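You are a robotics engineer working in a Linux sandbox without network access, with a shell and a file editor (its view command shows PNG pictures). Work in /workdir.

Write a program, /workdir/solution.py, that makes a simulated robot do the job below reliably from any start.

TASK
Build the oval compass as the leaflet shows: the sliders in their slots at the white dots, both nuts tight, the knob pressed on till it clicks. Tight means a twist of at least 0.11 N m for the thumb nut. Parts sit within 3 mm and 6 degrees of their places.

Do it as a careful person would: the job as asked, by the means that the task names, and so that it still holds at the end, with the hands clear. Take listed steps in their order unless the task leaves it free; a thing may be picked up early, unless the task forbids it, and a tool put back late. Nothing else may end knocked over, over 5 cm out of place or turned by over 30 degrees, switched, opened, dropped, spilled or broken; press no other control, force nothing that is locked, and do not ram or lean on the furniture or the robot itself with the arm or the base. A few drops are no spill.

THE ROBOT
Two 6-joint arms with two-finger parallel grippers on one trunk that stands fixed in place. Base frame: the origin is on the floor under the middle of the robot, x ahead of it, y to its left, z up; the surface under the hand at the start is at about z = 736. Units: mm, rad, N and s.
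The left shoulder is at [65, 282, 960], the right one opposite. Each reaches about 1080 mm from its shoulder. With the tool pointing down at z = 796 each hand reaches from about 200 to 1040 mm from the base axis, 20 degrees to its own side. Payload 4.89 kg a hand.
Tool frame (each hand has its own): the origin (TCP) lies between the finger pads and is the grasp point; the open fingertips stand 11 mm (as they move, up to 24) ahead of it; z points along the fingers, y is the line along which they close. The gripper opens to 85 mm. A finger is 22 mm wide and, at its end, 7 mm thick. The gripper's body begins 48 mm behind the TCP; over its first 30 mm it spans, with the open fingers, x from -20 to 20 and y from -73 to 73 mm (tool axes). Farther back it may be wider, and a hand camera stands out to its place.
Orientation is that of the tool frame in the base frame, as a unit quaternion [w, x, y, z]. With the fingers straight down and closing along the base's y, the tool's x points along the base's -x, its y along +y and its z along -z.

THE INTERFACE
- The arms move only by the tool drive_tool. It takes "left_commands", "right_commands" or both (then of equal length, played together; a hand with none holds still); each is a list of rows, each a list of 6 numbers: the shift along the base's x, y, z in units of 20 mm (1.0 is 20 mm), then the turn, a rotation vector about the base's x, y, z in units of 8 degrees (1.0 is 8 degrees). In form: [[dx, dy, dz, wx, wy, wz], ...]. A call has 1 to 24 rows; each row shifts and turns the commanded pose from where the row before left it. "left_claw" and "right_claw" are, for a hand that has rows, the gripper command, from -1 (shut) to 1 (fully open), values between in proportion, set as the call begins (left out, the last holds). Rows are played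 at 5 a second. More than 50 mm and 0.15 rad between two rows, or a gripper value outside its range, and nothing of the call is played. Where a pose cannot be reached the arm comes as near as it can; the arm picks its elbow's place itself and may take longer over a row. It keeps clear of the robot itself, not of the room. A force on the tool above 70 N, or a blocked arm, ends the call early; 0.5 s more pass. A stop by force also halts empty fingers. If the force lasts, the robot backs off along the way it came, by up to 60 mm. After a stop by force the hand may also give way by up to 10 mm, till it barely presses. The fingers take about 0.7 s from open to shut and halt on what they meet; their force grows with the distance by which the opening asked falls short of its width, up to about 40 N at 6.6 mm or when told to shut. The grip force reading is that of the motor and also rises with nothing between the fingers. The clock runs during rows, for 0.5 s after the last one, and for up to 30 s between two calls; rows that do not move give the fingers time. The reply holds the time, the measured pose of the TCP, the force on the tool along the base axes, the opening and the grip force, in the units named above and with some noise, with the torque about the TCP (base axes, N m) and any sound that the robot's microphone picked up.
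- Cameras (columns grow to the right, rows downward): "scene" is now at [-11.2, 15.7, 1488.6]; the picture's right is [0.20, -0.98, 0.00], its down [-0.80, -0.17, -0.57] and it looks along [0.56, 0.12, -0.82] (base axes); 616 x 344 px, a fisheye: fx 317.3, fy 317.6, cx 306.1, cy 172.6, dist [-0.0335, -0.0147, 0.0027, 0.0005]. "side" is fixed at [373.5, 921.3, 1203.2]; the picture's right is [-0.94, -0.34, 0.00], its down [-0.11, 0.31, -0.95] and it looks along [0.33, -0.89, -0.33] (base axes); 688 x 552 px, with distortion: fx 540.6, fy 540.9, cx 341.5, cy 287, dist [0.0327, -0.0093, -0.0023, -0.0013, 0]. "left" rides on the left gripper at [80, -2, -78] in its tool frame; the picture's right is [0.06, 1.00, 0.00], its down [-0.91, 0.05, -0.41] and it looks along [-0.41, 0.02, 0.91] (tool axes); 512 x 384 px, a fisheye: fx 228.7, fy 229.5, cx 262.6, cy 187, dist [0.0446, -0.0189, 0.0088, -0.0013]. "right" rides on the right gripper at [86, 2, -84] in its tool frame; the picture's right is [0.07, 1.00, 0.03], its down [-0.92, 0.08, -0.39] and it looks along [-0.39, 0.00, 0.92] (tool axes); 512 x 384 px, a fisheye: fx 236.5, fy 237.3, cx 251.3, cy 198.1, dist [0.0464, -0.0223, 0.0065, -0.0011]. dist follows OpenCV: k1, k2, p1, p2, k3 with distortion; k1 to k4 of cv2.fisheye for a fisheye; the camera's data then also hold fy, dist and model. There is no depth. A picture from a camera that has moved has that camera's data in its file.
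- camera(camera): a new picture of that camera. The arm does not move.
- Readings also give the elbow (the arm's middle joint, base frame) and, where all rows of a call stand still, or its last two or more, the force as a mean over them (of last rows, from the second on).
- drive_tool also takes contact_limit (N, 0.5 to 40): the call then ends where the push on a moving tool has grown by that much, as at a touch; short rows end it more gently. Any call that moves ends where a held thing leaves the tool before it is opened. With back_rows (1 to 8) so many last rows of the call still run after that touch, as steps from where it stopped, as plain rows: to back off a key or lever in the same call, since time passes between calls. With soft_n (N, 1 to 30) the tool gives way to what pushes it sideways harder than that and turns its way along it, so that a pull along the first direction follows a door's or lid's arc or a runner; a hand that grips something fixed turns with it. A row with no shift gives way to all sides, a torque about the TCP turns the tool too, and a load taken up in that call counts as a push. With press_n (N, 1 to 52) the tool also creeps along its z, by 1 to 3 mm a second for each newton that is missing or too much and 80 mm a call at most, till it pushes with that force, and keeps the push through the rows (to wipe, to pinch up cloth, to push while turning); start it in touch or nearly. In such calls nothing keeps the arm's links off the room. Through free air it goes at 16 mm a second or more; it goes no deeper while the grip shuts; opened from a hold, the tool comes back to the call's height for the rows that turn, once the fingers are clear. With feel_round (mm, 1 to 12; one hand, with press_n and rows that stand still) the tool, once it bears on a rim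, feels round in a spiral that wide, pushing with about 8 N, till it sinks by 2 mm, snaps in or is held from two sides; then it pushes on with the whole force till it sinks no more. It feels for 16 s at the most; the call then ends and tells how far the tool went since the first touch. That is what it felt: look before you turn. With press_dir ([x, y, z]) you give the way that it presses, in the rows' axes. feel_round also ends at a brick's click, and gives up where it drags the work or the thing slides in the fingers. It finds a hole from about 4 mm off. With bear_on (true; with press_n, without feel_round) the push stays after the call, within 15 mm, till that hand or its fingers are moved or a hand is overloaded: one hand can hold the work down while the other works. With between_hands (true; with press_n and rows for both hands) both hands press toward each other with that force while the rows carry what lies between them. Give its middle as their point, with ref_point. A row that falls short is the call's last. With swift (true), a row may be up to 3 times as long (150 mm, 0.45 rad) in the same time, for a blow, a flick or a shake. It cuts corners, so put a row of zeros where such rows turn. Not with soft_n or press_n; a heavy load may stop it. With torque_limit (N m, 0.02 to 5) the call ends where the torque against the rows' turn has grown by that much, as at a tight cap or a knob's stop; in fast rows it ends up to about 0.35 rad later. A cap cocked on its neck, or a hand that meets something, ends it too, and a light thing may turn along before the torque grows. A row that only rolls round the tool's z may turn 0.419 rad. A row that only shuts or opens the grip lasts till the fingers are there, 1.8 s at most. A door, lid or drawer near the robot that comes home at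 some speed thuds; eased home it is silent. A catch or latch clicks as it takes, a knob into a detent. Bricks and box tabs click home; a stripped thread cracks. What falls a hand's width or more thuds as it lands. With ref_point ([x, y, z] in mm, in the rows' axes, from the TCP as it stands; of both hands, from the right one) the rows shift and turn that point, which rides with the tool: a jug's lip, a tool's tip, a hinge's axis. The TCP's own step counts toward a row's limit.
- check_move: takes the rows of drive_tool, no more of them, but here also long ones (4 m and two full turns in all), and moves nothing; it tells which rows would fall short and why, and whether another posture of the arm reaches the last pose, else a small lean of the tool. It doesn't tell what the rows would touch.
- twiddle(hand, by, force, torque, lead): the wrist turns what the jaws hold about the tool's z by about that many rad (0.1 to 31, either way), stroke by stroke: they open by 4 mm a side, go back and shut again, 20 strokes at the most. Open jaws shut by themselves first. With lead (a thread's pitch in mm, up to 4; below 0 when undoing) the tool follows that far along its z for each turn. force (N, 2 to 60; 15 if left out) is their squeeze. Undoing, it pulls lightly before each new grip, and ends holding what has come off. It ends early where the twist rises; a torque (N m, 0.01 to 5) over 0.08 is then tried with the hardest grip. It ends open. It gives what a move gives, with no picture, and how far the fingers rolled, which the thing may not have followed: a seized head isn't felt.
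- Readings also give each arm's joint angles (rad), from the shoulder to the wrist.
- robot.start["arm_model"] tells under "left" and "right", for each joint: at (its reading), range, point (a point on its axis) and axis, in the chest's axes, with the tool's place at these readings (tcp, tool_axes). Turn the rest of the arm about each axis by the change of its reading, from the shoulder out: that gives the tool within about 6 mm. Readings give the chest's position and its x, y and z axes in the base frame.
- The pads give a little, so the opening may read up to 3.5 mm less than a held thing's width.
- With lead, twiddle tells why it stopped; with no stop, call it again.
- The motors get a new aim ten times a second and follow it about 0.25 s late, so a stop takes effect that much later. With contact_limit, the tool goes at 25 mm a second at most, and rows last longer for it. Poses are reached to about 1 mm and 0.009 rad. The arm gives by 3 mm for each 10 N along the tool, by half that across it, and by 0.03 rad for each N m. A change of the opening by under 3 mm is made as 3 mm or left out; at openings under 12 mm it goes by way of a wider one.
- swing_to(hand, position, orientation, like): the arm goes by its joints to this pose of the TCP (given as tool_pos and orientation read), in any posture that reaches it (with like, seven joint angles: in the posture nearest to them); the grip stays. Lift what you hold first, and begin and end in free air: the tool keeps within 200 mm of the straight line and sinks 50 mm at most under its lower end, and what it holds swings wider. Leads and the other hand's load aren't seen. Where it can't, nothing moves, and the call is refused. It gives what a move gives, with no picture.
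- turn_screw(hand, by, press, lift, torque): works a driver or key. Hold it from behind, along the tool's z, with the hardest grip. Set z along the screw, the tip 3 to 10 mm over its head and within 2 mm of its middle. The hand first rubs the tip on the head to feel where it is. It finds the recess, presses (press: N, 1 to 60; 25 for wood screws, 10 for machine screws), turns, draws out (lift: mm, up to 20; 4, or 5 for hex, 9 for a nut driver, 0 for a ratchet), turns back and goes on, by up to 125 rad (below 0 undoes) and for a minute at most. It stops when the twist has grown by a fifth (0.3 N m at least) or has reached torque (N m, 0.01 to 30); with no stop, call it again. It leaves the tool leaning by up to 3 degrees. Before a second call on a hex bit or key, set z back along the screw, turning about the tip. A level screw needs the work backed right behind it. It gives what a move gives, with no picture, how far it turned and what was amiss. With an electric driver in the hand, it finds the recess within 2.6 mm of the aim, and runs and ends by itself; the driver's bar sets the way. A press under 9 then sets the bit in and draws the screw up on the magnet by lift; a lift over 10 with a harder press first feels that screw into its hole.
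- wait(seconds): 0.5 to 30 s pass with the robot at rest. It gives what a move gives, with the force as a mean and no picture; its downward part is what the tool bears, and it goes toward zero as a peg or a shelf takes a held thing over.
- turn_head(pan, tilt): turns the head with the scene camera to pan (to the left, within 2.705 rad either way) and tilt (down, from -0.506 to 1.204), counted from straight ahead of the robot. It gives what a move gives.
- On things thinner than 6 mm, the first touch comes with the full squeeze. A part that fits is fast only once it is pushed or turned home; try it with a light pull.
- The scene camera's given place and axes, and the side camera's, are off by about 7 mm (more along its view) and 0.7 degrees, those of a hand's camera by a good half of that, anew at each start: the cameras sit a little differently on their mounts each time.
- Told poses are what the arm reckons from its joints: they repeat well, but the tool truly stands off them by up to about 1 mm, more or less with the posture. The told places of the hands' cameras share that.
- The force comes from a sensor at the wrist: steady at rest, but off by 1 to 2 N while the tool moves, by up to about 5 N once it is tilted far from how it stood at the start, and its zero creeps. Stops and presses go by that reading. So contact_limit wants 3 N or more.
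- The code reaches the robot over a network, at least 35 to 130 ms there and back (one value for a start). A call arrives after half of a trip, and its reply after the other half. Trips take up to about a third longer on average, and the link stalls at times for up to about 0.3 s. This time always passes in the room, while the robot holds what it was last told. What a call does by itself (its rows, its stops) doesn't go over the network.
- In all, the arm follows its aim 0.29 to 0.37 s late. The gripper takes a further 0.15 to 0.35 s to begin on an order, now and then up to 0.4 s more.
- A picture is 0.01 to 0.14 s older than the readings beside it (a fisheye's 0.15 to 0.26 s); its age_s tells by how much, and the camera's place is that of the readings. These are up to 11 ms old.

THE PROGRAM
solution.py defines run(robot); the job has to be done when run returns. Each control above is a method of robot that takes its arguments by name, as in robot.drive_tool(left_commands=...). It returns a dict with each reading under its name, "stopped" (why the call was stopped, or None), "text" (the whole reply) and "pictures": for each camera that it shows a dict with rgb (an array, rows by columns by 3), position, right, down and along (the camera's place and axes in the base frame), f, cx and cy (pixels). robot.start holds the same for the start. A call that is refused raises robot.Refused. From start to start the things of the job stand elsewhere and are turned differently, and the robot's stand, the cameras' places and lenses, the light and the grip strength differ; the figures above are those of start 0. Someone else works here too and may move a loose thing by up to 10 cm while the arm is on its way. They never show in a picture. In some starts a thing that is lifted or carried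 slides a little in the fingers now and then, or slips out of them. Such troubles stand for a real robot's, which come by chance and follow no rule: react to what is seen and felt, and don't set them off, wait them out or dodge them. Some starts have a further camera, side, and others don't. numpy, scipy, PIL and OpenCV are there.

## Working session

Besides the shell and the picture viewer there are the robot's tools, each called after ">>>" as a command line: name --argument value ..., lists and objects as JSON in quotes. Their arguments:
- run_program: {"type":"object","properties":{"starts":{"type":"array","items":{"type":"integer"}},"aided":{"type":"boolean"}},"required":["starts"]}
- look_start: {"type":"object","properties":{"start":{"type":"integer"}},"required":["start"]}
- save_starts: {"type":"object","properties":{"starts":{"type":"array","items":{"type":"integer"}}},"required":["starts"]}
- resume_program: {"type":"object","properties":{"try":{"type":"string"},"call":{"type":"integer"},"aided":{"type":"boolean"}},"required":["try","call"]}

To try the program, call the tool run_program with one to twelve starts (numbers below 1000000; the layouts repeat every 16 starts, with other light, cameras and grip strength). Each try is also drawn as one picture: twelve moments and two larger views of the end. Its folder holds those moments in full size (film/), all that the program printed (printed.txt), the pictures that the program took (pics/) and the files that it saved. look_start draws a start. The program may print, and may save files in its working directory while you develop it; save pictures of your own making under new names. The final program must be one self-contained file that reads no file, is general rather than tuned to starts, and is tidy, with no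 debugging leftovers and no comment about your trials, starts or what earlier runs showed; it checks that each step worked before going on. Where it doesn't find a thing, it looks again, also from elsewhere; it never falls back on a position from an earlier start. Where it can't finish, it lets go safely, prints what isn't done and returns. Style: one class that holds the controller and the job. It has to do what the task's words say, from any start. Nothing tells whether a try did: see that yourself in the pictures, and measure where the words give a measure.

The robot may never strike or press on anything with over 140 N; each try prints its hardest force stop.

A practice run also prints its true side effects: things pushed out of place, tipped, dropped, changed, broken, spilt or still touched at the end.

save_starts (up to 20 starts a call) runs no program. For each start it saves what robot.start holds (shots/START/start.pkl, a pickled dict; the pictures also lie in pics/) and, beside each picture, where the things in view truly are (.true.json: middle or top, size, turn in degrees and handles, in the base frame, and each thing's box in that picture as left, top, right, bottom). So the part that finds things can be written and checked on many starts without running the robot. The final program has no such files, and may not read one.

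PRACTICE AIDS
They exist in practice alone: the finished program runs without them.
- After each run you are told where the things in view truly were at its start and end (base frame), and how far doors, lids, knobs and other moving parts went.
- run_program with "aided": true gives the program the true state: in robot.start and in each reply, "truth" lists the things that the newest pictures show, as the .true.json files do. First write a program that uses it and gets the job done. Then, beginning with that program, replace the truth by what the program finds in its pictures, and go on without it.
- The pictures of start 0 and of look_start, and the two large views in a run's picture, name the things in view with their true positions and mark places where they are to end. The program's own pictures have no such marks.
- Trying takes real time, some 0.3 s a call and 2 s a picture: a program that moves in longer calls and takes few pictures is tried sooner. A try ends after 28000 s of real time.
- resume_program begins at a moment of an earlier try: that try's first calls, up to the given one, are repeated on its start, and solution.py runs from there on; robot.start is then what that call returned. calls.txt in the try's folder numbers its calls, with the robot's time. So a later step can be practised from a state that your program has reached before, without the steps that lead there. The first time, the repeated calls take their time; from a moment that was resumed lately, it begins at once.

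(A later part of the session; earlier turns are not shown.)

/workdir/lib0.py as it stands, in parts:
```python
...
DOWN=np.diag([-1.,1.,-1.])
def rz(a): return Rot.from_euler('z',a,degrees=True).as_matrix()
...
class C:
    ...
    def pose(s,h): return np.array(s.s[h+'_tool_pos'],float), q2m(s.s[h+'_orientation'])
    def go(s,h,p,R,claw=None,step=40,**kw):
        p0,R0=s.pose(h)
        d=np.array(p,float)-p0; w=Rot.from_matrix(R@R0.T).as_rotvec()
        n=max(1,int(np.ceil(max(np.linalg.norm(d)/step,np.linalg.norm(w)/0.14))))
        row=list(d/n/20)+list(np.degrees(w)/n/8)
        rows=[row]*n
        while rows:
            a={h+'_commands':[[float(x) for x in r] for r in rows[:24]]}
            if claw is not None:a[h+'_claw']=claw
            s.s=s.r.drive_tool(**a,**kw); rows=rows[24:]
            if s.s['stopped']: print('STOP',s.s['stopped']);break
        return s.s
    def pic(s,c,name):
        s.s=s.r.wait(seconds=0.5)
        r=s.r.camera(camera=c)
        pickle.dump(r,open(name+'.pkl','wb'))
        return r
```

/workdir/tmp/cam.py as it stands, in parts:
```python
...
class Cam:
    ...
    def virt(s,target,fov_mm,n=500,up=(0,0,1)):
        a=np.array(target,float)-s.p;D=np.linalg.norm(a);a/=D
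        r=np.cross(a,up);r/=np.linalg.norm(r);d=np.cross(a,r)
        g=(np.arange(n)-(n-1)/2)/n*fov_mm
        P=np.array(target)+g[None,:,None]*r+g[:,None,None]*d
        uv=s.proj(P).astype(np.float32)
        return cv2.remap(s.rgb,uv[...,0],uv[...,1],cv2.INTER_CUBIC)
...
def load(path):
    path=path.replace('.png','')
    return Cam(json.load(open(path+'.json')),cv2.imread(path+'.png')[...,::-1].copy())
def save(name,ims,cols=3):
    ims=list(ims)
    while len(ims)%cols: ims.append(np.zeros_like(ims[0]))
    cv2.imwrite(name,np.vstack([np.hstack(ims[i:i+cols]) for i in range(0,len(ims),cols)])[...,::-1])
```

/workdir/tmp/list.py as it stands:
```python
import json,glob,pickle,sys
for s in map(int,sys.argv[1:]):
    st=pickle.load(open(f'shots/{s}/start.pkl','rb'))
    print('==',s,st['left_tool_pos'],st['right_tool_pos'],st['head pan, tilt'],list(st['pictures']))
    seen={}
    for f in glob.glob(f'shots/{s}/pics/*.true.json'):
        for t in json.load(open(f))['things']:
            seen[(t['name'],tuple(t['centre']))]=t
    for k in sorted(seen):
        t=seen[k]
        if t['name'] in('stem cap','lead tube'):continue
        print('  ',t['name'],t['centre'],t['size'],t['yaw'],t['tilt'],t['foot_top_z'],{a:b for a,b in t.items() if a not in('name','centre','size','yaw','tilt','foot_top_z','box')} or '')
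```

```bash
cd /workdir; ls runs/004_start0/pics/*left.png; python3 -c "
import sys;sys.path.insert(0,'tmp')
from cam import *
import pickle
L=lambda n:Cam(pickle.load(open(f'runs/004_start0/{n}.pkl','rb'))['pictures']['left'])
save('tmp/a.png',[cv2.resize(L(f'leaf{i}').rgb[::-1,::-1][60:360,56:456],None,fx=2,fy=2,interpolation=cv2.INTER_CUBIC) for i in range(2)],2)
ims=[L('part0').virt([865,201,748],60),L('part1').virt([778,159,750],50),L('part2').virt([686,127,745],50),L('part3').virt([600,72,745],60),L('part4').virt([631,-87,743],50),L('part5').virt([506,56,750],50),L('part6').virt([904,25,785],120),L('part1').virt([880,200,748],120),L('part0').virt([904,25,785],120)]
save('tmp/b.png',ims)
"
```

```text
runs/004_start0/pics/000_left.png
runs/004_start0/pics/005_left.png
runs/004_start0/pics/008_left.png
runs/004_start0/pics/012_left.png
runs/004_start0/pics/019_left.png
runs/004_start0/pics/025_left.png
runs/004_start0/pics/031_left.png
runs/004_start0/pics/037_left.png
runs/004_start0/pics/043_left.png
runs/004_start0/pics/049_left.png
runs/004_start0/pics/055_left.png
```

View /workdir/tmp/a.png

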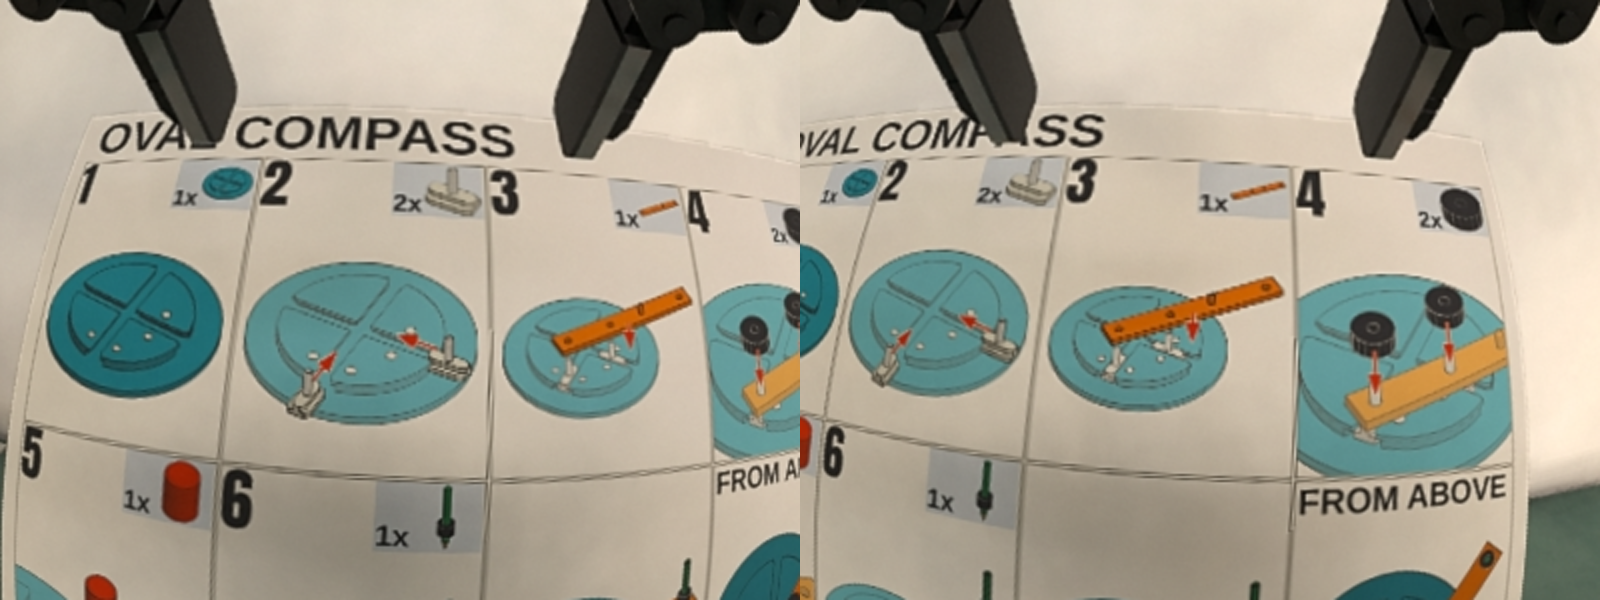

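View /workdir/tmp/b.png

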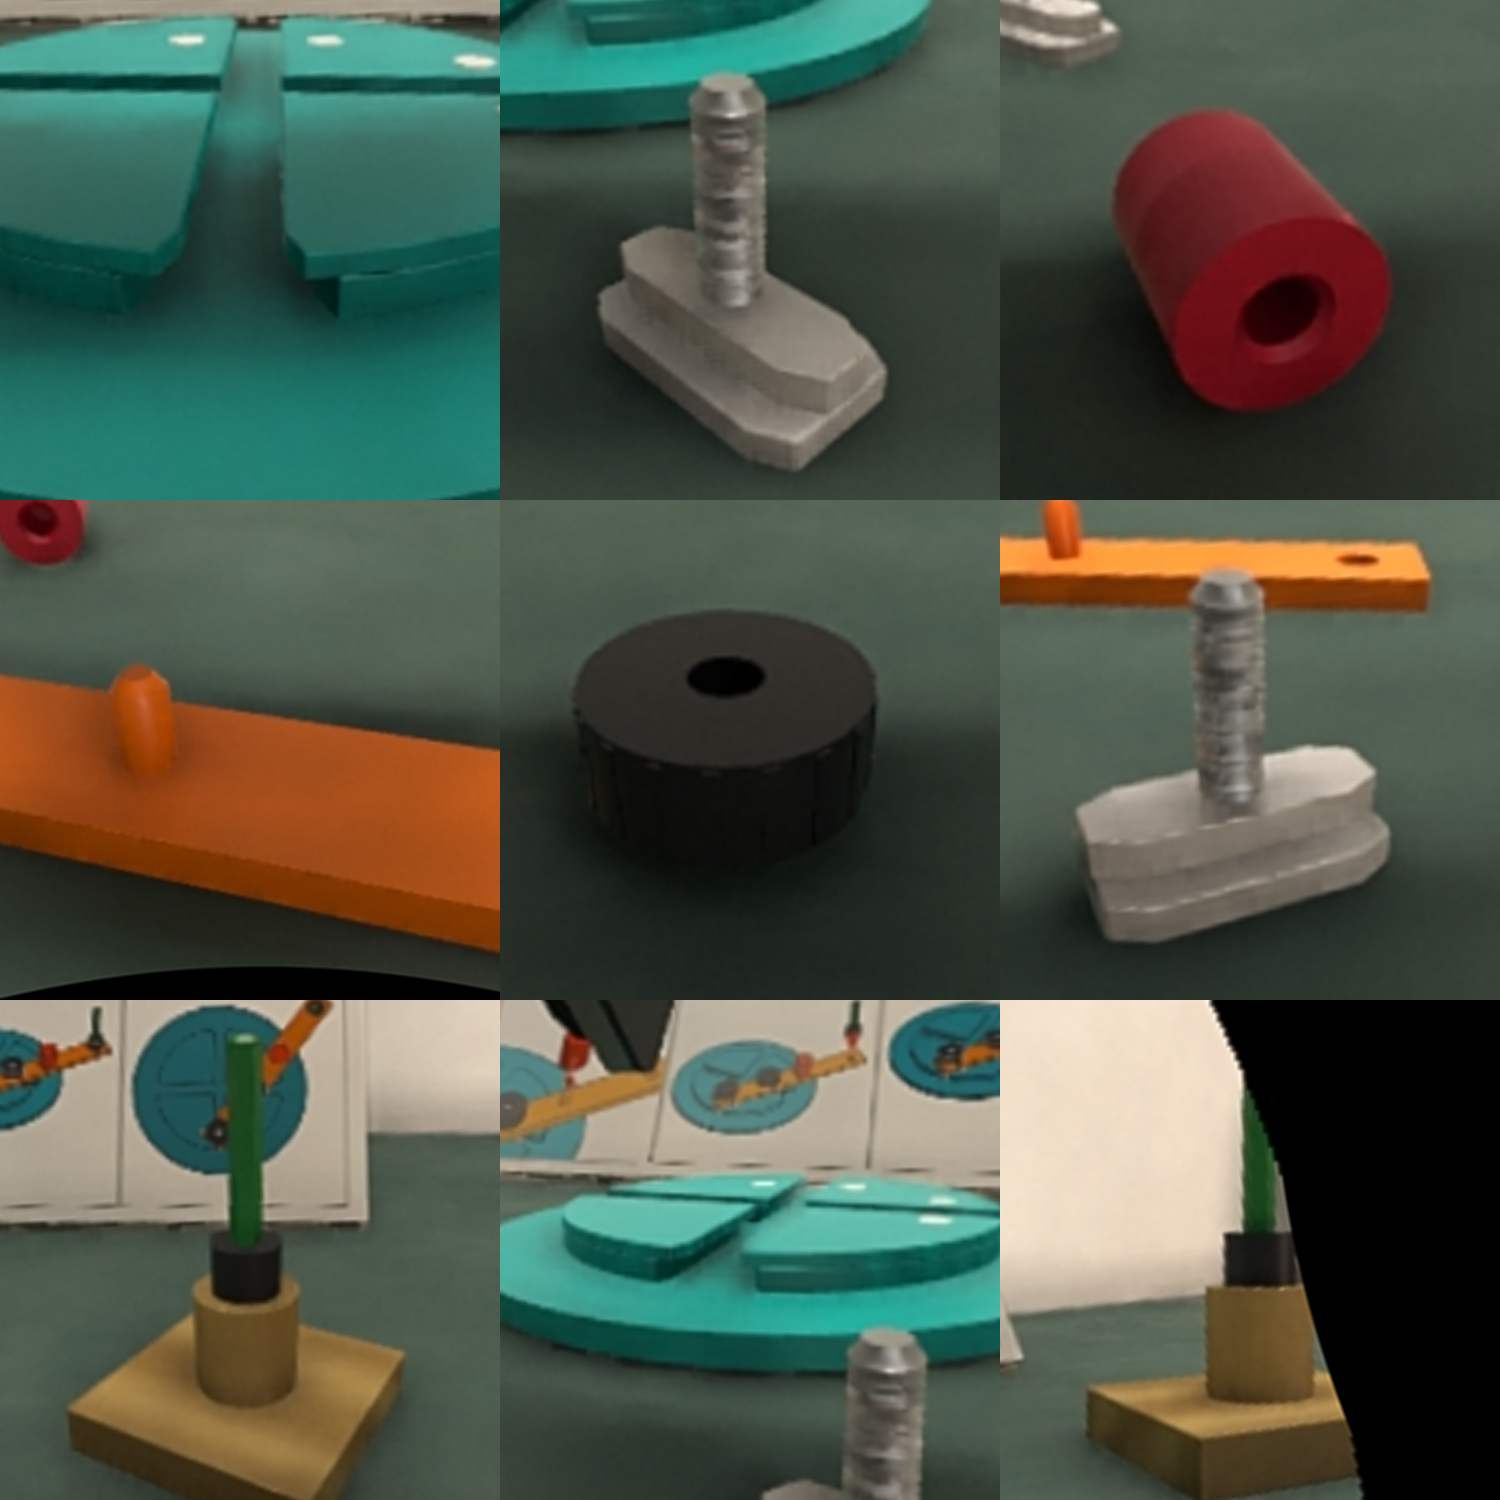

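>>> save_starts --starts '[16,17,18,19,20,21,22,23,24,25,26,27,28,29,30,31,32,48,160002,999999]'

```text
shots/16: start.pkl, pics/000_scene.true.json, pics/000_right.true.json, pics/000_left.true.json, pics/000_side.true.json
shots/17: start.pkl, pics/000_scene.true.json, pics/000_right.true.json, pics/000_left.true.json, pics/000_side.true.json
shots/18: start.pkl, pics/000_scene.true.json, pics/000_right.true.json, pics/000_left.true.json, pics/000_side.true.json
shots/19: start.pkl, pics/000_scene.true.json, pics/000_right.true.json, pics/000_left.true.json, pics/000_side.true.json
shots/20: start.pkl, pics/000_scene.true.json, pics/000_right.true.json, pics/000_left.true.json, pics/000_side.true.json
shots/21: start.pkl, pics/000_scene.true.json, pics/000_right.true.json, pics/000_left.true.json, pics/000_side.true.json
shots/22: start.pkl, pics/000_scene.true.json, pics/000_right.true.json, pics/000_left.true.json, pics/000_side.true.json
shots/23: start.pkl, pics/000_scene.true.json, pics/000_right.true.json, pics/000_left.true.json, pics/000_side.true.json
shots/24: start.pkl, pics/000_scene.true.json, pics/000_right.true.json, pics/000_left.true.json, pics/000_side.true.json
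shots/25: start.pkl, pics/000_scene.true.json, pics/000_right.true.json, pics/000_left.true.json, pics/000_side.true.json
shots/26: start.pkl, pics/000_scene.true.json, pics/000_right.true.json, pics/000_left.true.json, pics/000_side.true.json
shots/27: start.pkl, pics/000_scene.true.json, pics/000_right.true.json, pics/000_left.true.json, pics/000_side.true.json
shots/28: start.pkl, pics/000_scene.true.json, pics/000_right.true.json, pics/000_left.true.json, pics/000_side.true.json
shots/29: start.pkl, pics/000_scene.true.json, pics/000_right.true.json, pics/000_left.true.json, pics/000_side.true.json
shots/30: start.pkl, pics/000_scene.true.json, pics/000_right.true.json, pics/000_left.true.json, pics/000_side.true.json
shots/31: start.pkl, pics/000_scene.true.json, pics/000_right.true.json, pics/000_left.true.json, pics/000_side.true.json
shots/32: start.pkl, pics/000_scene.true.json, pics/000_right.true.json, pics/000_left.true.json, pics/000_side.true.json
shots/48: start.pkl, pics/000_scene.true.json, pics/000_right.true.json, pics/000_left.true.json, pics/000_side.true.json
shots/160002: start.pkl, pics/000_scene.true.json, pics/000_right.true.json, pics/000_left.true.json, pics/000_side.true.json
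shots/999999: start.pkl, pics/000_scene.true.json, pics/000_right.true.json, pics/000_left.true.json, pics/000_side.true.json
```

```bash
cd /workdir; python3 tmp/list.py 16 32 48 18 160002 31 999999 22 24 30| grep -v -e "set case" -e "case lid"; python3 tmp/list.py 17 19 20 21 23 25 26 27 28 29 | grep ==
```

```text
== 16 [713.1, 326.8, 1005.7] [660.3, -258.0, 1063.6] [-0.021, 1.086] ['scene', 'right', 'left', 'side']
   arm rest [786.0, 323.0, 744.0] [65.0, 215.0, 17.0] -80.0 0 [735.0, 753.0] 
   collared pencil [904.0, 25.0, 792.0] [17.0, 17.0, 81.0] -118.0 0 [751.0, 833.0] 
   drawing arm [604.0, 100.0, 745.0] [180.0, 23.0, 18.0] -100.0 0 [735.0, 754.0] 
   guide knob [686.0, 127.0, 745.0] [19.0, 19.0, 26.0] -164.0 90 [735.0, 755.0] 
   peg block [739.0, 513.0, 747.0] [110.0, 90.0, 24.0] -87.0 0 [735.0, 759.0] 
   slotted disc [915.0, 199.0, 744.0] [166.0, 166.0, 17.0] -2.0 0 [736.0, 753.0] 
   stud slider [506.0, 56.0, 751.0] [30.0, 17.0, 30.0] 107.0 0 [735.0, 766.0] 
   stud slider [778.0, 159.0, 751.0] [30.0, 17.0, 30.0] -134.0 0 [735.0, 766.0] 
   thumb nut [631.0, -87.0, 743.0] [27.0, 27.0, 15.0] -121.0 0 [735.0, 750.0] 
   thumb nut [817.0, -25.0, 743.0] [27.0, 27.0, 15.0] 115.0 0 [735.0, 750.0] 
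== 32 [662.8, 380.5, 975.1] [593.6, -229.5, 1041.3] [0.361, 0.948] ['scene', 'right', 'left', 'side']
   arm rest [786.0, 323.0, 744.0] [65.0, 215.0, 17.0] -80.0 0 [735.0, 753.0] 
   collared pencil [904.0, 25.0, 792.0] [17.0, 17.0, 81.0] -118.0 0 [751.0, 833.0] 
   drawing arm [604.0, 100.0, 745.0] [180.0, 23.0, 18.0] -100.0 0 [735.0, 754.0] 
   guide knob [686.0, 127.0, 745.0] [19.0, 19.0, 26.0] -164.0 90 [735.0, 755.0] 
   peg block [739.0, 513.0, 747.0] [110.0, 90.0, 24.0] -87.0 0 [735.0, 759.0] 
   slotted disc [915.0, 199.0, 744.0] [166.0, 166.0, 17.0] -2.0 0 [736.0, 753.0] 
   stud slider [506.0, 56.0, 751.0] [30.0, 17.0, 30.0] 107.0 0 [735.0, 766.0] 
   stud slider [778.0, 159.0, 751.0] [30.0, 17.0, 30.0] -134.0 0 [735.0, 766.0] 
   thumb nut [631.0, -87.0, 743.0] [27.0, 27.0, 15.0] -121.0 0 [735.0, 750.0] 
   thumb nut [817.0, -25.0, 743.0] [27.0, 27.0, 15.0] 115.0 0 [735.0, 750.0] 
== 48 [689.3, 411.8, 1062.1] [616.9, -143.6, 1002.6] [0.173, 0.953] ['scene', 'right', 'left', 'side']
   collared pencil [904.0, 25.0, 792.0] [17.0, 17.0, 81.0] -118.0 0 [751.0, 833.0] 
   drawing arm [604.0, 100.0, 745.0] [180.0, 23.0, 18.0] -100.0 0 [735.0, 754.0] 
   guide knob [686.0, 127.0, 745.0] [19.0, 19.0, 26.0] -164.0 90 [735.0, 755.0] 
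   peg block [739.0, 513.0, 747.0] [110.0, 90.0, 24.0] -87.0 0 [735.0, 759.0] 
   slotted disc [915.0, 199.0, 744.0] [166.0, 166.0, 17.0] -2.0 0 [736.0, 753.0] 
   stud slider [506.0, 56.0, 751.0] [30.0, 17.0, 30.0] 107.0 0 [735.0, 766.0] 
   stud slider [778.0, 159.0, 751.0] [30.0, 17.0, 30.0] -134.0 0 [735.0, 766.0] 
   thumb nut [631.0, -87.0, 743.0] [27.0, 27.0, 15.0] -121.0 0 [735.0, 750.0] 
   thumb nut [817.0, -25.0, 743.0] [27.0, 27.0, 15.0] 115.0 0 [735.0, 750.0] 
== 18 [542.8, 140.3, 1019.4] [503.6, -246.6, 1088.5] [0.068, 0.757] ['scene', 'right', 'left', 'side']
   arm rest [849.0, 299.0, 756.0] [64.0, 214.0, 19.0] -83.0 0 [746.0, 766.0] 
   collared pencil [1048.0, -105.0, 802.0] [17.0, 17.0, 80.0] -90.0 0 [762.0, 842.0] 
   drawing arm [662.0, 82.0, 755.0] [178.0, 23.0, 18.0] -150.0 0 [746.0, 764.0] 
   guide knob [788.0, 30.0, 756.0] [19.0, 19.0, 25.0] 55.0 90 [746.0, 765.0] 
   slotted disc [912.0, 114.0, 755.0] [164.0, 164.0, 17.0] -94.0 0 [746.0, 763.0] 
   stud slider [711.0, -157.0, 761.0] [30.0, 17.0, 30.0] 137.0 0 [746.0, 776.0] 
   stud slider [769.0, -45.0, 761.0] [30.0, 17.0, 30.0] 61.0 0 [746.0, 776.0] 
   thumb nut [807.0, -86.0, 754.0] [26.0, 26.0, 15.0] 167.0 0 [746.0, 761.0] 
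   thumb nut [902.0, -179.0, 754.0] [26.0, 26.0, 15.0] -63.0 0 [746.0, 761.0] 
== 160002 [603.1, 205.2, 1039.0] [546.9, -241.2, 1022.7] [0.052, 1.031] ['scene', 'right', 'left', 'side']
   arm rest [849.0, 299.0, 756.0] [64.0, 214.0, 19.0] -83.0 0 [746.0, 766.0] 
   collared pencil [1048.0, -105.0, 802.0] [17.0, 17.0, 80.0] -90.0 0 [762.0, 842.0] 
   drawing arm [662.0, 82.0, 755.0] [178.0, 23.0, 18.0] -150.0 0 [746.0, 764.0] 
   guide knob [788.0, 30.0, 756.0] [19.0, 19.0, 25.0] 55.0 90 [746.0, 765.0] 
   peg block [788.0, 461.0, 758.0] [110.0, 90.0, 24.0] -56.0 0 [746.0, 770.0] 
   slotted disc [912.0, 114.0, 755.0] [164.0, 164.0, 17.0] -94.0 0 [746.0, 763.0] 
   stud slider [711.0, -157.0, 761.0] [30.0, 17.0, 30.0] 137.0 0 [746.0, 776.0] 
   stud slider [769.0, -45.0, 761.0] [30.0, 17.0, 30.0] 61.0 0 [746.0, 776.0] 
   thumb nut [807.0, -86.0, 754.0] [26.0, 26.0, 15.0] 167.0 0 [746.0, 761.0] 
   thumb nut [902.0, -179.0, 754.0] [26.0, 26.0, 15.0] -63.0 0 [746.0, 761.0] 
== 31 [619.7, 200.1, 990.7] [533.7, -266.9, 1012.9] [-0.115, 0.88] ['scene', 'right', 'left', 'side']
   arm rest [704.0, 222.0, 747.0] [58.0, 195.0, 18.0] -123.0 0 [738.0, 756.0] 
   collared pencil [909.0, -201.0, 788.0] [15.0, 15.0, 72.0] -79.0 0 [752.0, 824.0] 
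   drawing arm [679.0, 205.0, 758.0] [159.0, 21.0, 16.0] 116.0 9 [738.0, 778.0] 
   guide knob [738.0, -197.0, 746.0] [17.0, 17.0, 23.0] -44.0 90 [738.0, 755.0] 
   peg block [631.0, 431.0, 750.0] [110.0, 90.0, 24.0] -87.0 0 [738.0, 762.0] 
   slotted disc [785.0, -11.0, 746.0] [147.0, 147.0, 15.0] -29.0 0 [738.0, 753.0] 
   stud slider [643.0, -165.0, 751.0] [26.0, 15.0, 27.0] 97.0 0 [738.0, 765.0] 
   stud slider [670.0, -97.0, 751.0] [26.0, 15.0, 27.0] 126.0 0 [738.0, 765.0] 
   thumb nut [626.0, 51.0, 745.0] [24.0, 24.0, 13.0] -140.0 0 [738.0, 751.0] 
   thumb nut [653.0, -43.0, 745.0] [24.0, 24.0, 13.0] -26.0 0 [738.0, 751.0] 
== 999999 [532.3, 176.1, 981.5] [677.5, -411.0, 1065.1] [-0.232, 0.424] ['scene', 'right', 'left', 'side']
   arm rest [704.0, 222.0, 747.0] [58.0, 195.0, 18.0] -123.0 0 [738.0, 756.0] 
   collared pencil [909.0, -201.0, 788.0] [15.0, 15.0, 72.0] -79.0 0 [752.0, 824.0] 
   drawing arm [679.0, 205.0, 758.0] [159.0, 21.0, 16.0] 116.0 9 [738.0, 778.0] 
   guide knob [738.0, -197.0, 746.0] [17.0, 17.0, 23.0] -44.0 90 [738.0, 755.0] 
   peg block [631.0, 431.0, 750.0] [110.0, 90.0, 24.0] -87.0 0 [738.0, 762.0] 
   slotted disc [785.0, -11.0, 746.0] [147.0, 147.0, 15.0] -29.0 0 [738.0, 753.0] 
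   stud slider [643.0, -165.0, 751.0] [26.0, 15.0, 27.0] 97.0 0 [738.0, 765.0] 
   stud slider [670.0, -97.0, 751.0] [26.0, 15.0, 27.0] 126.0 0 [738.0, 765.0] 
   thumb nut [626.0, 51.0, 745.0] [24.0, 24.0, 13.0] -140.0 0 [738.0, 751.0] 
   thumb nut [653.0, -43.0, 745.0] [24.0, 24.0, 13.0] -26.0 0 [738.0, 751.0] 
== 22 [527.5, 188.5, 1069.6] [589.6, -319.5, 1043.8] [0.007, 0.775] ['scene', 'right', 'left', 'side']
   arm rest [777.0, 290.0, 755.0] [57.0, 189.0, 17.0] -109.0 0 [746.0, 763.0] 
   collared pencil [866.0, -135.0, 803.0] [17.0, 17.0, 82.0] -109.0 0 [762.0, 844.0] 
   drawing arm [856.0, 54.0, 772.0] [181.0, 24.0, 18.0] 7.0 0 [763.0, 782.0] 
   guide knob [700.0, 4.0, 756.0] [19.0, 19.0, 26.0] -11.0 90 [746.0, 765.0] 
   slotted disc [811.0, 50.0, 755.0] [167.0, 167.0, 17.0] -11.0 0 [746.0, 763.0] 
   stud slider [571.0, -112.0, 761.0] [30.0, 17.0, 31.0] 165.0 0 [746.0, 777.0] 
   stud slider [629.0, -62.0, 761.0] [30.0, 17.0, 31.0] -48.0 0 [746.0, 777.0] 
   thumb nut [688.0, -79.0, 754.0] [27.0, 27.0, 15.0] 180.0 0 [746.0, 761.0] 
   thumb nut [711.0, -137.0, 754.0] [27.0, 27.0, 15.0] 169.0 0 [746.0, 761.0] 
== 24 [544.2, 134.3, 1066.5] [512.0, -311.4, 1027.7] [0.094, 0.82] ['scene', 'right', 'left', 'side']
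   collared pencil [928.0, -158.0, 790.0] [17.0, 17.0, 80.0] -78.0 0 [750.0, 830.0] 
   drawing arm [750.0, 104.0, 747.0] [176.0, 23.0, 18.0] -77.0 21 [735.0, 760.0] 
   guide knob [588.0, 64.0, 744.0] [19.0, 19.0, 25.0] 87.0 90 [735.0, 754.0] 
   slotted disc [846.0, 106.0, 743.0] [163.0, 163.0, 17.0] -137.0 0 [735.0, 752.0] 
   stud slider [699.0, -215.0, 750.0] [29.0, 17.0, 30.0] 33.0 0 [735.0, 765.0] 
   stud slider [869.0, -54.0, 750.0] [29.0, 17.0, 30.0] 35.0 0 [735.0, 765.0] 
   thumb nut [772.0, -56.0, 742.0] [26.0, 26.0, 15.0] 144.0 0 [735.0, 749.0] 
   thumb nut [802.0, -183.0, 742.0] [26.0, 26.0, 15.0] -51.0 0 [735.0, 749.0] 
== 30 [522.2, 203.7, 1034.1] [639.2, -327.7, 1077.9] [0.007, 0.799] ['scene', 'right', 'left', 'side']
   arm rest [803.0, 228.0, 755.0] [57.0, 190.0, 19.0] -108.0 180 [746.0, 764.0] 
   collared pencil [915.0, -150.0, 798.0] [16.0, 16.0, 76.0] -62.0 0 [760.0, 836.0] 
   drawing arm [877.0, -10.0, 754.0] [168.0, 22.0, 17.0] -1.0 0 [746.0, 763.0] 
   guide knob [735.0, 25.0, 758.0] [18.0, 18.0, 24.0] -68.0 0 [746.0, 770.0] 
   peg block [715.0, 467.0, 758.0] [110.0, 90.0, 24.0] -125.0 0 [746.0, 770.0] 
   slotted disc [583.0, 26.0, 754.0] [155.0, 155.0, 16.0] -14.0 0 [746.0, 762.0] 
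   stud slider [664.0, -72.0, 760.0] [28.0, 16.0, 28.0] 120.0 0 [746.0, 774.0] 
   stud slider [718.0, -104.0, 760.0] [28.0, 16.0, 28.0] 63.0 0 [746.0, 774.0] 
   thumb nut [633.0, -126.0, 753.0] [25.0, 25.0, 14.0] 60.0 0 [746.0, 760.0] 
   thumb nut [789.0, -124.0, 753.0] [25.0, 25.0, 14.0] 100.0 0 [746.0, 760.0] 
== 17 [626.4, 436.3, 1042.4] [550.5, -105.6, 996.9] [0.452, 0.44] ['scene', 'right', 'left', 'side']
== 19 [536.0, 163.8, 1023.7] [693.4, -404.4, 1009.5] [-0.215, 0.714] ['scene', 'right', 'left', 'side']
== 20 [508.9, 234.3, 1082.4] [529.4, -184.3, 1057.0] [0.276, 0.761] ['scene', 'right', 'left', 'side']
== 21 [640.7, 319.4, 1018.3] [541.7, -144.1, 1082.9] [-0.314, 0.908] ['scene', 'right', 'left', 'side']
== 23 [552.2, 97.8, 1024.4] [540.7, -409.1, 1024.0] [-0.195, 0.757] ['scene', 'right', 'left', 'side']
== 25 [498.4, 331.7, 1055.2] [638.4, -197.6, 1086.8] [0.143, 0.85] ['scene', 'right', 'left', 'side']
== 26 [666.3, 212.2, 1009.9] [623.2, -340.1, 1065.5] [0.017, 0.757] ['scene', 'right', 'left', 'side']
== 27 [648.2, 294.7, 1084.1] [716.0, -285.3, 983.6] [0.131, 0.56] ['scene', 'right', 'left', 'side']
== 28 [596.9, 140.2, 976.0] [622.7, -322.5, 984.8] [0.269, 0.965] ['scene', 'right', 'left', 'side']
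== 29 [690.6, 300.4, 1048.1] [653.9, -256.2, 1082.0] [0.164, 0.702] ['scene', 'right', 'left', 'side']
```

```bash
cd /workdir; cat >> lib0.py <<'E'
    def show(s,h,tag=''):
        r=s.s
        extra=[l for l in r['text'].split('\n') if not l.startswith(('left','right','chest','head','time'))]
        print(tag,r['time'],r[h+'_tool_pos'],r[h+'_orientation'],'F',r[h+'_ft_force'],'M',r[h+'_moment'],'gap',r[h+'_finger_gap'],r[h+'_finger_force'],r['stopped'],extra)
    def rows(s,h,rows,claw=None,**kw):
        a={h+'_commands':[[float(x) for x in r] for r in rows]}
        if claw is not None:a[h+'_claw']=claw
        s.s=s.r.drive_tool(**a,**kw); return s.s
    def truth(s,cam,names=('slotted disc','stud slider','drawing arm','thumb nut','guide knob','collared pencil')):
        r=s.r.camera(camera=cam)
        t=r['truth']
        if isinstance(t,dict): t=t['things']
        for x in t:
            if x['name'] in names: print('   T',x['name'],x['centre'],x['yaw'],x['tilt'],x['foot_top_z'])
def cl(g): return g/85*2-1
Z=[0]*6
E
cat lib0.py > solution.py; cat >> solution.py <<'E'
def run(robot):
    c=C(robot);h='left'
    c.go('right',[500,-350,1000],DOWN)
    c.go(h,[560,280,800],DOWN)
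    for g in (85,60,40,25,12,0):
        c.go(h,[560,280,770],DOWN,claw=cl(g)); c.rows(h,[Z]*4)
        c.pic(h,f'gap{g}')
        c.show(h,'pre')
        c.go(h,[560,280,740],DOWN,step=1.5,contact_limit=3); c.show(h,'touch')
        c.rows(h,[Z]*3); c.show(h,'still')
    for i in range(3):
        c.rows(h,[[0,0,-0.05,0,0,0],Z,Z,Z]); c.show(h,'-1mm')
    c.rows(h,[Z]*3); c.show(h,'still')
    c.s=robot.wait(seconds=1); c.show(h,'wait')
    c.go(h,[560,280,860],DOWN)
    for i in range(4):
        c.rows(h,[[0.015,0,0,0,0,0.03],Z]); c.show(h,'+.3mm')
    c.go(h,[900,199,860],DOWN,claw=cl(62))
    R=rz(-2-90)@DOWN
    c.go(h,[915-31,200,790],R);c.show(h,'above')
    c.pic(h,'d0')
    c.go(h,[915-31,200,760],R,step=2,contact_limit=4);c.show(h,'down')
    c.rows(h,[[0,0,.1,0,0,0]])
    c.pic(h,'d1')
    c.rows(h,[Z]*2,claw=-1);c.show(h,'grip')
    c.rows(h,[[0,0,.25,0,0,0]]*8+[Z]*3);c.show(h,'lift')
    c.pic(h,'d2');c.truth('side',['slotted disc'])
    p,_=c.pose(h)
    c.go(h,[520,300,p[2]],rz(-40)@DOWN,step=20);c.show(h,'moved')
    c.truth('side',['slotted disc'])
    c.go(h,[520,300,p[2]-45],rz(-40)@DOWN,step=3,contact_limit=6);c.show(h,'down')
    c.rows(h,[Z]*2,claw=cl(60));c.show(h,'open')
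    c.go(h,[520,300,900],rz(-40)@DOWN)
E
```

```text
(no output)
```

>>> run_program --starts '[0]' --aided true

```text
start 0: the program ran to its end; ended at 101 s after 66 calls; force stops 0; side effects: none; picture: runs/006_start0/film.png
truly, at the start (base frame, mm): slotted disc middle [915.0, 199.0, 744.0], turned -2.0 degrees; stud slider middle [778.0, 159.0, 751.0], turned -134.0 degrees; stud slider middle [506.0, 56.0, 751.0], turned 107.0 degrees; drawing arm middle [604.0, 100.0, 745.0], turned -100.0 degrees; collared pencil middle [904.0, 25.0, 792.0], turned -118.0 degrees; thumb nut middle [817.0, -25.0, 743.0], turned 115.0 degrees; thumb nut middle [631.0, -87.0, 743.0], turned -121.0 degrees; guide knob middle [686.0, 127.0, 745.0], turned -164.0 degrees; arm rest middle [786.0, 323.0, 744.0], turned -80.0 degrees; stem cap middle [719.0, 476.0, 762.0], turned -87.0 degrees; stem cap middle [763.0, 478.0, 762.0], turned -87.0 degrees; stem cap middle [717.0, 512.0, 762.0], turned -87.0 degrees; set case middle [726.0, -381.0, 740.0], turned -89.0 degrees; stem cap middle [761.0, 514.0, 762.0], turned -87.0 degrees; lead tube middle [853.0, 480.0, 778.0], turned -85.0 degrees; peg block middle [739.0, 513.0, 747.0], turned -87.0 degrees
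truly, at the end (base frame, mm): slotted disc middle [915.0, 199.0, 744.0], turned -2.0 degrees; stud slider middle [778.0, 159.0, 751.0], turned -134.0 degrees; stud slider middle [506.0, 56.0, 751.0], turned 107.0 degrees; drawing arm middle [604.0, 100.0, 745.0], turned -100.0 degrees; collared pencil middle [904.0, 25.0, 792.0], turned -118.0 degrees; thumb nut middle [817.0, -25.0, 743.0], turned 115.0 degrees; thumb nut middle [631.0, -87.0, 743.0], turned -121.0 degrees; guide knob middle [686.0, 127.0, 745.0], turned -164.0 degrees; stem cap middle [719.0, 476.0, 762.0], turned -87.0 degrees; arm rest middle [786.0, 323.0, 744.0], turned -80.0 degrees; stem cap middle [717.0, 512.0, 762.0], turned -87.0 degrees; stem cap middle [763.0, 478.0, 762.0], turned -87.0 degrees; peg block middle [739.0, 513.0, 747.0], turned -87.0 degrees; stem cap middle [715.0, 548.0, 762.0], turned -87.0 degrees; set case middle [726.0, -381.0, 740.0], turned -89.0 degrees; stem cap middle [761.0, 514.0, 762.0], turned -87.0 degrees
.9 [560.0, 279.7, 856.9] [0.0, -0.003, 1.0, 0.0] F [0.5, 0.5, 0.0] M [-0.11, 0.08, -0.01] gap 0.0 28.8 None []
+.3mm 70.1 [560.0, 279.7, 856.9] [0.0, -0.003, 1.0, 0.0] F [0.4, 0.6, -0.2] M [-0.11, 0.05, -0.01] gap 0.0 28.7 None []
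+.3mm 71.3 [560.7, 279.7, 856.8] [0.0, -0.008, 1.0, 0.0] F [0.1, 0.4, 0.3] M [-0.1, 0.01, 0.0] gap 0.0 29.0 None []
above 77.1 [884.1, 199.6, 789.8] [0.001, 0.719, 0.695, 0.0] F [0.1, 0.3, 0.8] M [-0.03, 0.01, 0.02] gap 62.4 0.2 None []
STOP stopped in row 14 (left hand): the force on the tool changed by as much as was asked; the commanded pose now lies on the row's line, as far along as the tool got
down 81.7 [884.8, 199.8, 769.9] [0.003, 0.719, 0.695, 0.001] F [-0.6, 1.5, 2.6] M [-0.18, 0.05, -0.01] gap 62.4 0.1 stopped in row 14 (left hand): the force on the tool changed by as much as was asked; the commanded pose now lies on the row's line, as far along as the tool got ["stopped in row 14 (left hand): the force on the tool changed by as much as was asked; the commanded pose now lies on the row's line, as far along as the tool got"]
grip 86.3 [884.6, 199.8, 775.8] [0.001, 0.719, 0.695, 0.0] F [-0.7, 0.4, 7.9] M [-0.03, 0.12, -0.02] gap 0.0 29.9 None []
lift 87.6 [884.0, 199.6, 788.7] [0.0, 0.719, 0.695, -0.001] F [0.6, 0.2, -0.7] M [-0.03, 0.08, -0.03] gap 0.0 32.4 stopped in row 4 (left hand): the held thing left the tool; the commanded pose is now the measured one ['stopped in row 4 (left hand): the held thing left the tool; the commanded pose is now the measured one']
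   T slotted disc [915.0, 199.0, 744.0] -2.0 0 [736.0, 753.0]
moved 93.6 [518.9, 300.5, 788.9] [0.001, 0.342, 0.94, 0.001] F [0.7, 0.2, 0.1] M [-0.04, 0.1, -0.02] gap 0.0 32.7 None []
   T slotted disc [915.0, 199.0, 744.0] -2.0 0 [736.0, 753.0]
STOP stopped in row 13 (left hand): the force on the tool changed by as much as was asked; the commanded pose now lies on the row's line, as far along as the tool got
down 97.0 [520.6, 300.5, 759.0] [0.0, 0.343, 0.939, 0.001] F [0.6, 0.3, 0.8] M [-0.04, 0.09, 0.0] gap 0.0 31.9 stopped in row 13 (left hand): the force on the tool changed by as much as was asked; the commanded pose now lies on the row's line, as far along as the tool got ["stopped in row 13 (left hand): the force on the tool changed by as much as was asked; the commanded pose now lies on the row's line, as far along as the tool got"]
open 99.0 [520.5, 300.5, 759.2] [-0.001, 0.343, 0.939, 0.001] F [0.4, 0.3, 0.6] M [-0.03, 0.06, 0.0] gap 59.5 0.0 None []
```

```bash
cd /workdir; grep -v STOP runs/006_start0/printed.txt | head -27 | cut -c1-130; python3 -c "
import sys;sys.path.insert(0,'tmp')
from cam import *
import pickle
L=lambda n:Cam(pickle.load(open(f'runs/006_start0/{n}.pkl','rb'))['pictures']['left'])
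save('tmp/a.png',[L(n).rgb[::-1,::-1][:300] for n in 'gap40 gap12 gap0 d0 d1 d2'.split()],3)
"
```

```text
pre 7.9 [559.8, 280.0, 769.9] [0.0, -0.004, 1.0, 0.0] F [0.2, 0.3, 0.6] M [-0.04, 0.02, 0.02] gap 85.2 0.1 None []
touch 12.4 [560.5, 279.6, 746.1] [0.0, 0.001, 1.0, 0.0] F [0.8, 0.1, 1.1] M [0.02, 0.1, 0.0] gap 85.2 0.3 stopped in row 19 (left 
still 13.8 [560.5, 279.6, 746.1] [0.0, 0.001, 1.0, 0.0] F [0.6, 0.0, 0.8] M [-0.01, 0.08, 0.0] gap 85.2 0.0 None []
pre 18.2 [559.7, 279.6, 769.5] [0.0, 0.002, 1.0, 0.0] F [0.6, 0.5, -0.5] M [-0.08, 0.09, -0.02] gap 60.4 0.1 None []
touch 21.5 [559.5, 279.9, 753.8] [0.0, 0.002, 1.0, 0.0] F [0.5, 0.8, 1.3] M [-0.13, 0.07, 0.01] gap 60.4 0.2 stopped in row 13 (le
still 22.9 [559.5, 279.9, 753.8] [0.0, 0.001, 1.0, 0.0] F [0.2, 0.5, 0.6] M [-0.09, 0.03, 0.0] gap 60.4 0.2 None []
pre 27.3 [559.6, 280.1, 769.8] [0.0, 0.002, 1.0, 0.0] F [0.4, 0.1, -0.1] M [-0.02, 0.06, -0.01] gap 40.4 0.1 None []
touch 30.3 [559.7, 279.9, 757.5] [0.0, -0.003, 1.0, 0.0] F [0.5, 0.7, 0.5] M [-0.12, 0.09, 0.01] gap 40.4 0.2 stopped in row 11 (l
still 31.7 [559.7, 279.9, 757.5] [0.0, -0.003, 1.0, 0.0] F [0.3, 0.4, 0.6] M [-0.08, 0.07, 0.01] gap 40.4 0.0 None []
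pre 36.1 [559.8, 280.0, 769.9] [0.0, 0.002, 1.0, 0.0] F [0.8, 0.8, -0.2] M [-0.13, 0.1, -0.01] gap 25.2 0.1 None []
touch 38.8 [560.5, 280.2, 758.9] [0.0, 0.002, 1.0, 0.0] F [0.3, -0.2, 0.9] M [0.01, 0.0, 0.0] gap 25.2 0.0 stopped in row 10 (left
still 40.2 [560.5, 280.2, 759.0] [0.0, 0.002, 1.0, 0.0] F [0.1, 0.3, 0.5] M [-0.04, 0.01, 0.01] gap 25.2 0.0 None []
pre 44.6 [559.2, 279.9, 769.8] [0.0, -0.003, 1.0, 0.0] F [0.7, 0.1, -0.2] M [-0.02, 0.09, -0.02] gap 12.4 0.0 None []
touch 47.3 [559.6, 279.7, 759.4] [0.0, -0.003, 1.0, 0.0] F [0.6, 0.4, 0.4] M [-0.08, 0.08, 0.03] gap 12.4 0.0 stopped in row 10 (l
still 48.7 [559.6, 279.7, 759.4] [0.0, -0.003, 1.0, 0.0] F [0.3, 0.3, 0.6] M [-0.06, 0.04, 0.03] gap 12.4 0.1 None []
pre 53.1 [560.4, 279.9, 769.9] [0.0, 0.002, 1.0, 0.0] F [-0.1, 0.6, -0.2] M [-0.1, 0.0, -0.01] gap 0.0 29.5 None []
touch 55.8 [560.5, 280.1, 759.0] [0.0, 0.002, 1.0, 0.0] F [0.8, 0.5, 0.5] M [-0.08, 0.09, 0.0] gap 0.0 28.9 stopped in row 10 (lef
still 57.2 [560.5, 280.1, 759.0] [0.0, 0.002, 1.0, 0.0] F [0.3, 0.6, 0.5] M [-0.09, 0.03, 0.0] gap 0.0 28.5 None []
-1mm 58.8 [560.5, 280.6, 759.0] [0.0, 0.001, 1.0, 0.0] F [0.0, 0.5, 2.9] M [-0.1, 0.05, 0.02] gap 0.0 28.7 None []
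-1mm 60.4 [560.5, 280.6, 759.0] [0.0, 0.001, 1.0, 0.0] F [-0.4, 0.0, 5.4] M [-0.06, 0.11, -0.01] gap 0.0 29.1 None []
-1mm 62.0 [560.5, 280.6, 759.0] [0.0, 0.001, 1.0, 0.0] F [-0.8, 0.3, 8.4] M [-0.09, 0.16, 0.0] gap 0.0 28.3 None []
still 63.4 [560.5, 280.6, 759.0] [0.0, 0.001, 1.0, 0.0] F [-1.2, -0.1, 8.6] M [-0.04, 0.1, -0.01] gap 0.0 28.8 None []
wait 65.1 [560.5, 280.6, 759.0] [0.0, 0.001, 1.0, 0.0] F [-1.3, 0.2, 8.1] M [-0.08, 0.1, 0.01] gap 0.0 28.7 None []
+.3mm 67.7 [560.0, 279.8, 856.9] [0.0, -0.003, 1.0, 0.0] F [0.2, 0.5, -0.2] M [-0.11, 0.03, -0.01] gap 0.0 28.9 None []
+.3mm 68.9 [560.0, 279.7, 856.9] [0.0, -0.003, 1.0, 0.0] F [0.5, 0.5, 0.0] M [-0.11, 0.08, -0.01] gap 0.0 28.8 None []
+.3mm 70.1 [560.0, 279.7, 856.9] [0.0, -0.003, 1.0, 0.0] F [0.4, 0.6, -0.2] M [-0.11, 0.05, -0.01] gap 0.0 28.7 None []
+.3mm 71.3 [560.7, 279.7, 856.8] [0.0, -0.008, 1.0, 0.0] F [0.1, 0.4, 0.3] M [-0.1, 0.01, 0.0] gap 0.0 29.0 None []
```

View /workdir/tmp/a.png

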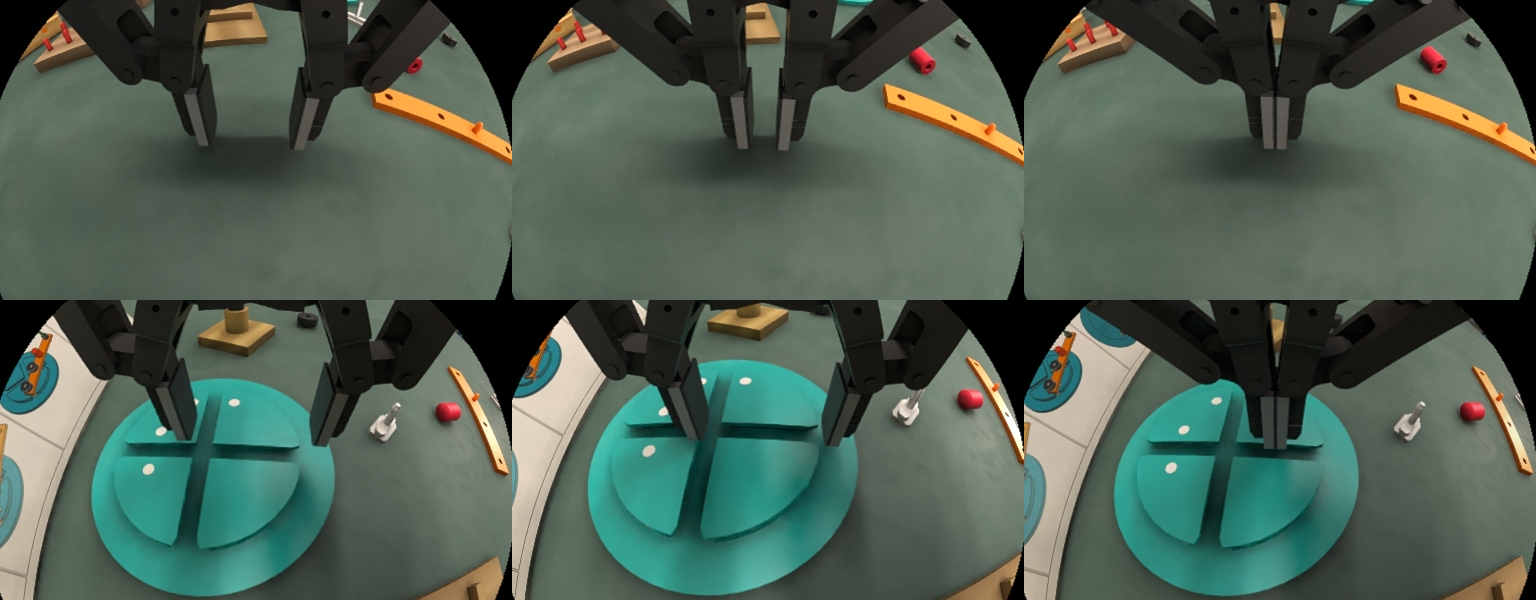

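```bash
cd /workdir; sed -i "s/if s.s\['stopped'\]: print('STOP',s.s\['stopped'\]);break/if s.s['stopped']: break/; s/('left','right','chest','head','time')/('left','right','chest','head','time','stopped')/; s/r\['stopped'\],extra/(r['stopped'] or '')[:70],extra/" lib0.py
cat lib0.py > solution.py; cat >> solution.py <<'E'
def run(robot):
    c=C(robot);h='left'
    c.go('right',[500,-350,1000],DOWN)
    c.go(h,[900,199,860],DOWN,claw=cl(62))
    R=rz(-2-90)@DOWN
    c.go(h,[915-34.7,200,790],R);c.show(h,'above')
    c.go(h,[915-34.7,200,755],R,step=2,contact_limit=4);c.show(h,'down')
    c.rows(h,[[0,0,.1,0,0,0]])
    c.pic(h,'d1')
    c.rows(h,[Z]*2,claw=-1);c.show(h,'grip')
    c.rows(h,[[0,0,.25,0,0,0]]*8+[Z]*3,contact_limit=20);c.show(h,'lift')
    c.pic(h,'d2');c.truth('side',['slotted disc'])
    p,_=c.pose(h)
    c.go(h,[520,300,p[2]],rz(-40)@DOWN,step=20,contact_limit=20);c.show(h,'moved')
    c.truth('side',['slotted disc'])
    c.go(h,[520,300,p[2]-45],rz(-40)@DOWN,step=3,contact_limit=6);c.show(h,'down')
    c.rows(h,[Z]*2,claw=cl(60));c.show(h,'open')
    c.go(h,[520,300,900],rz(-40)@DOWN)
    c.pic(h,'d3')
E
```

```text
(no output)
```

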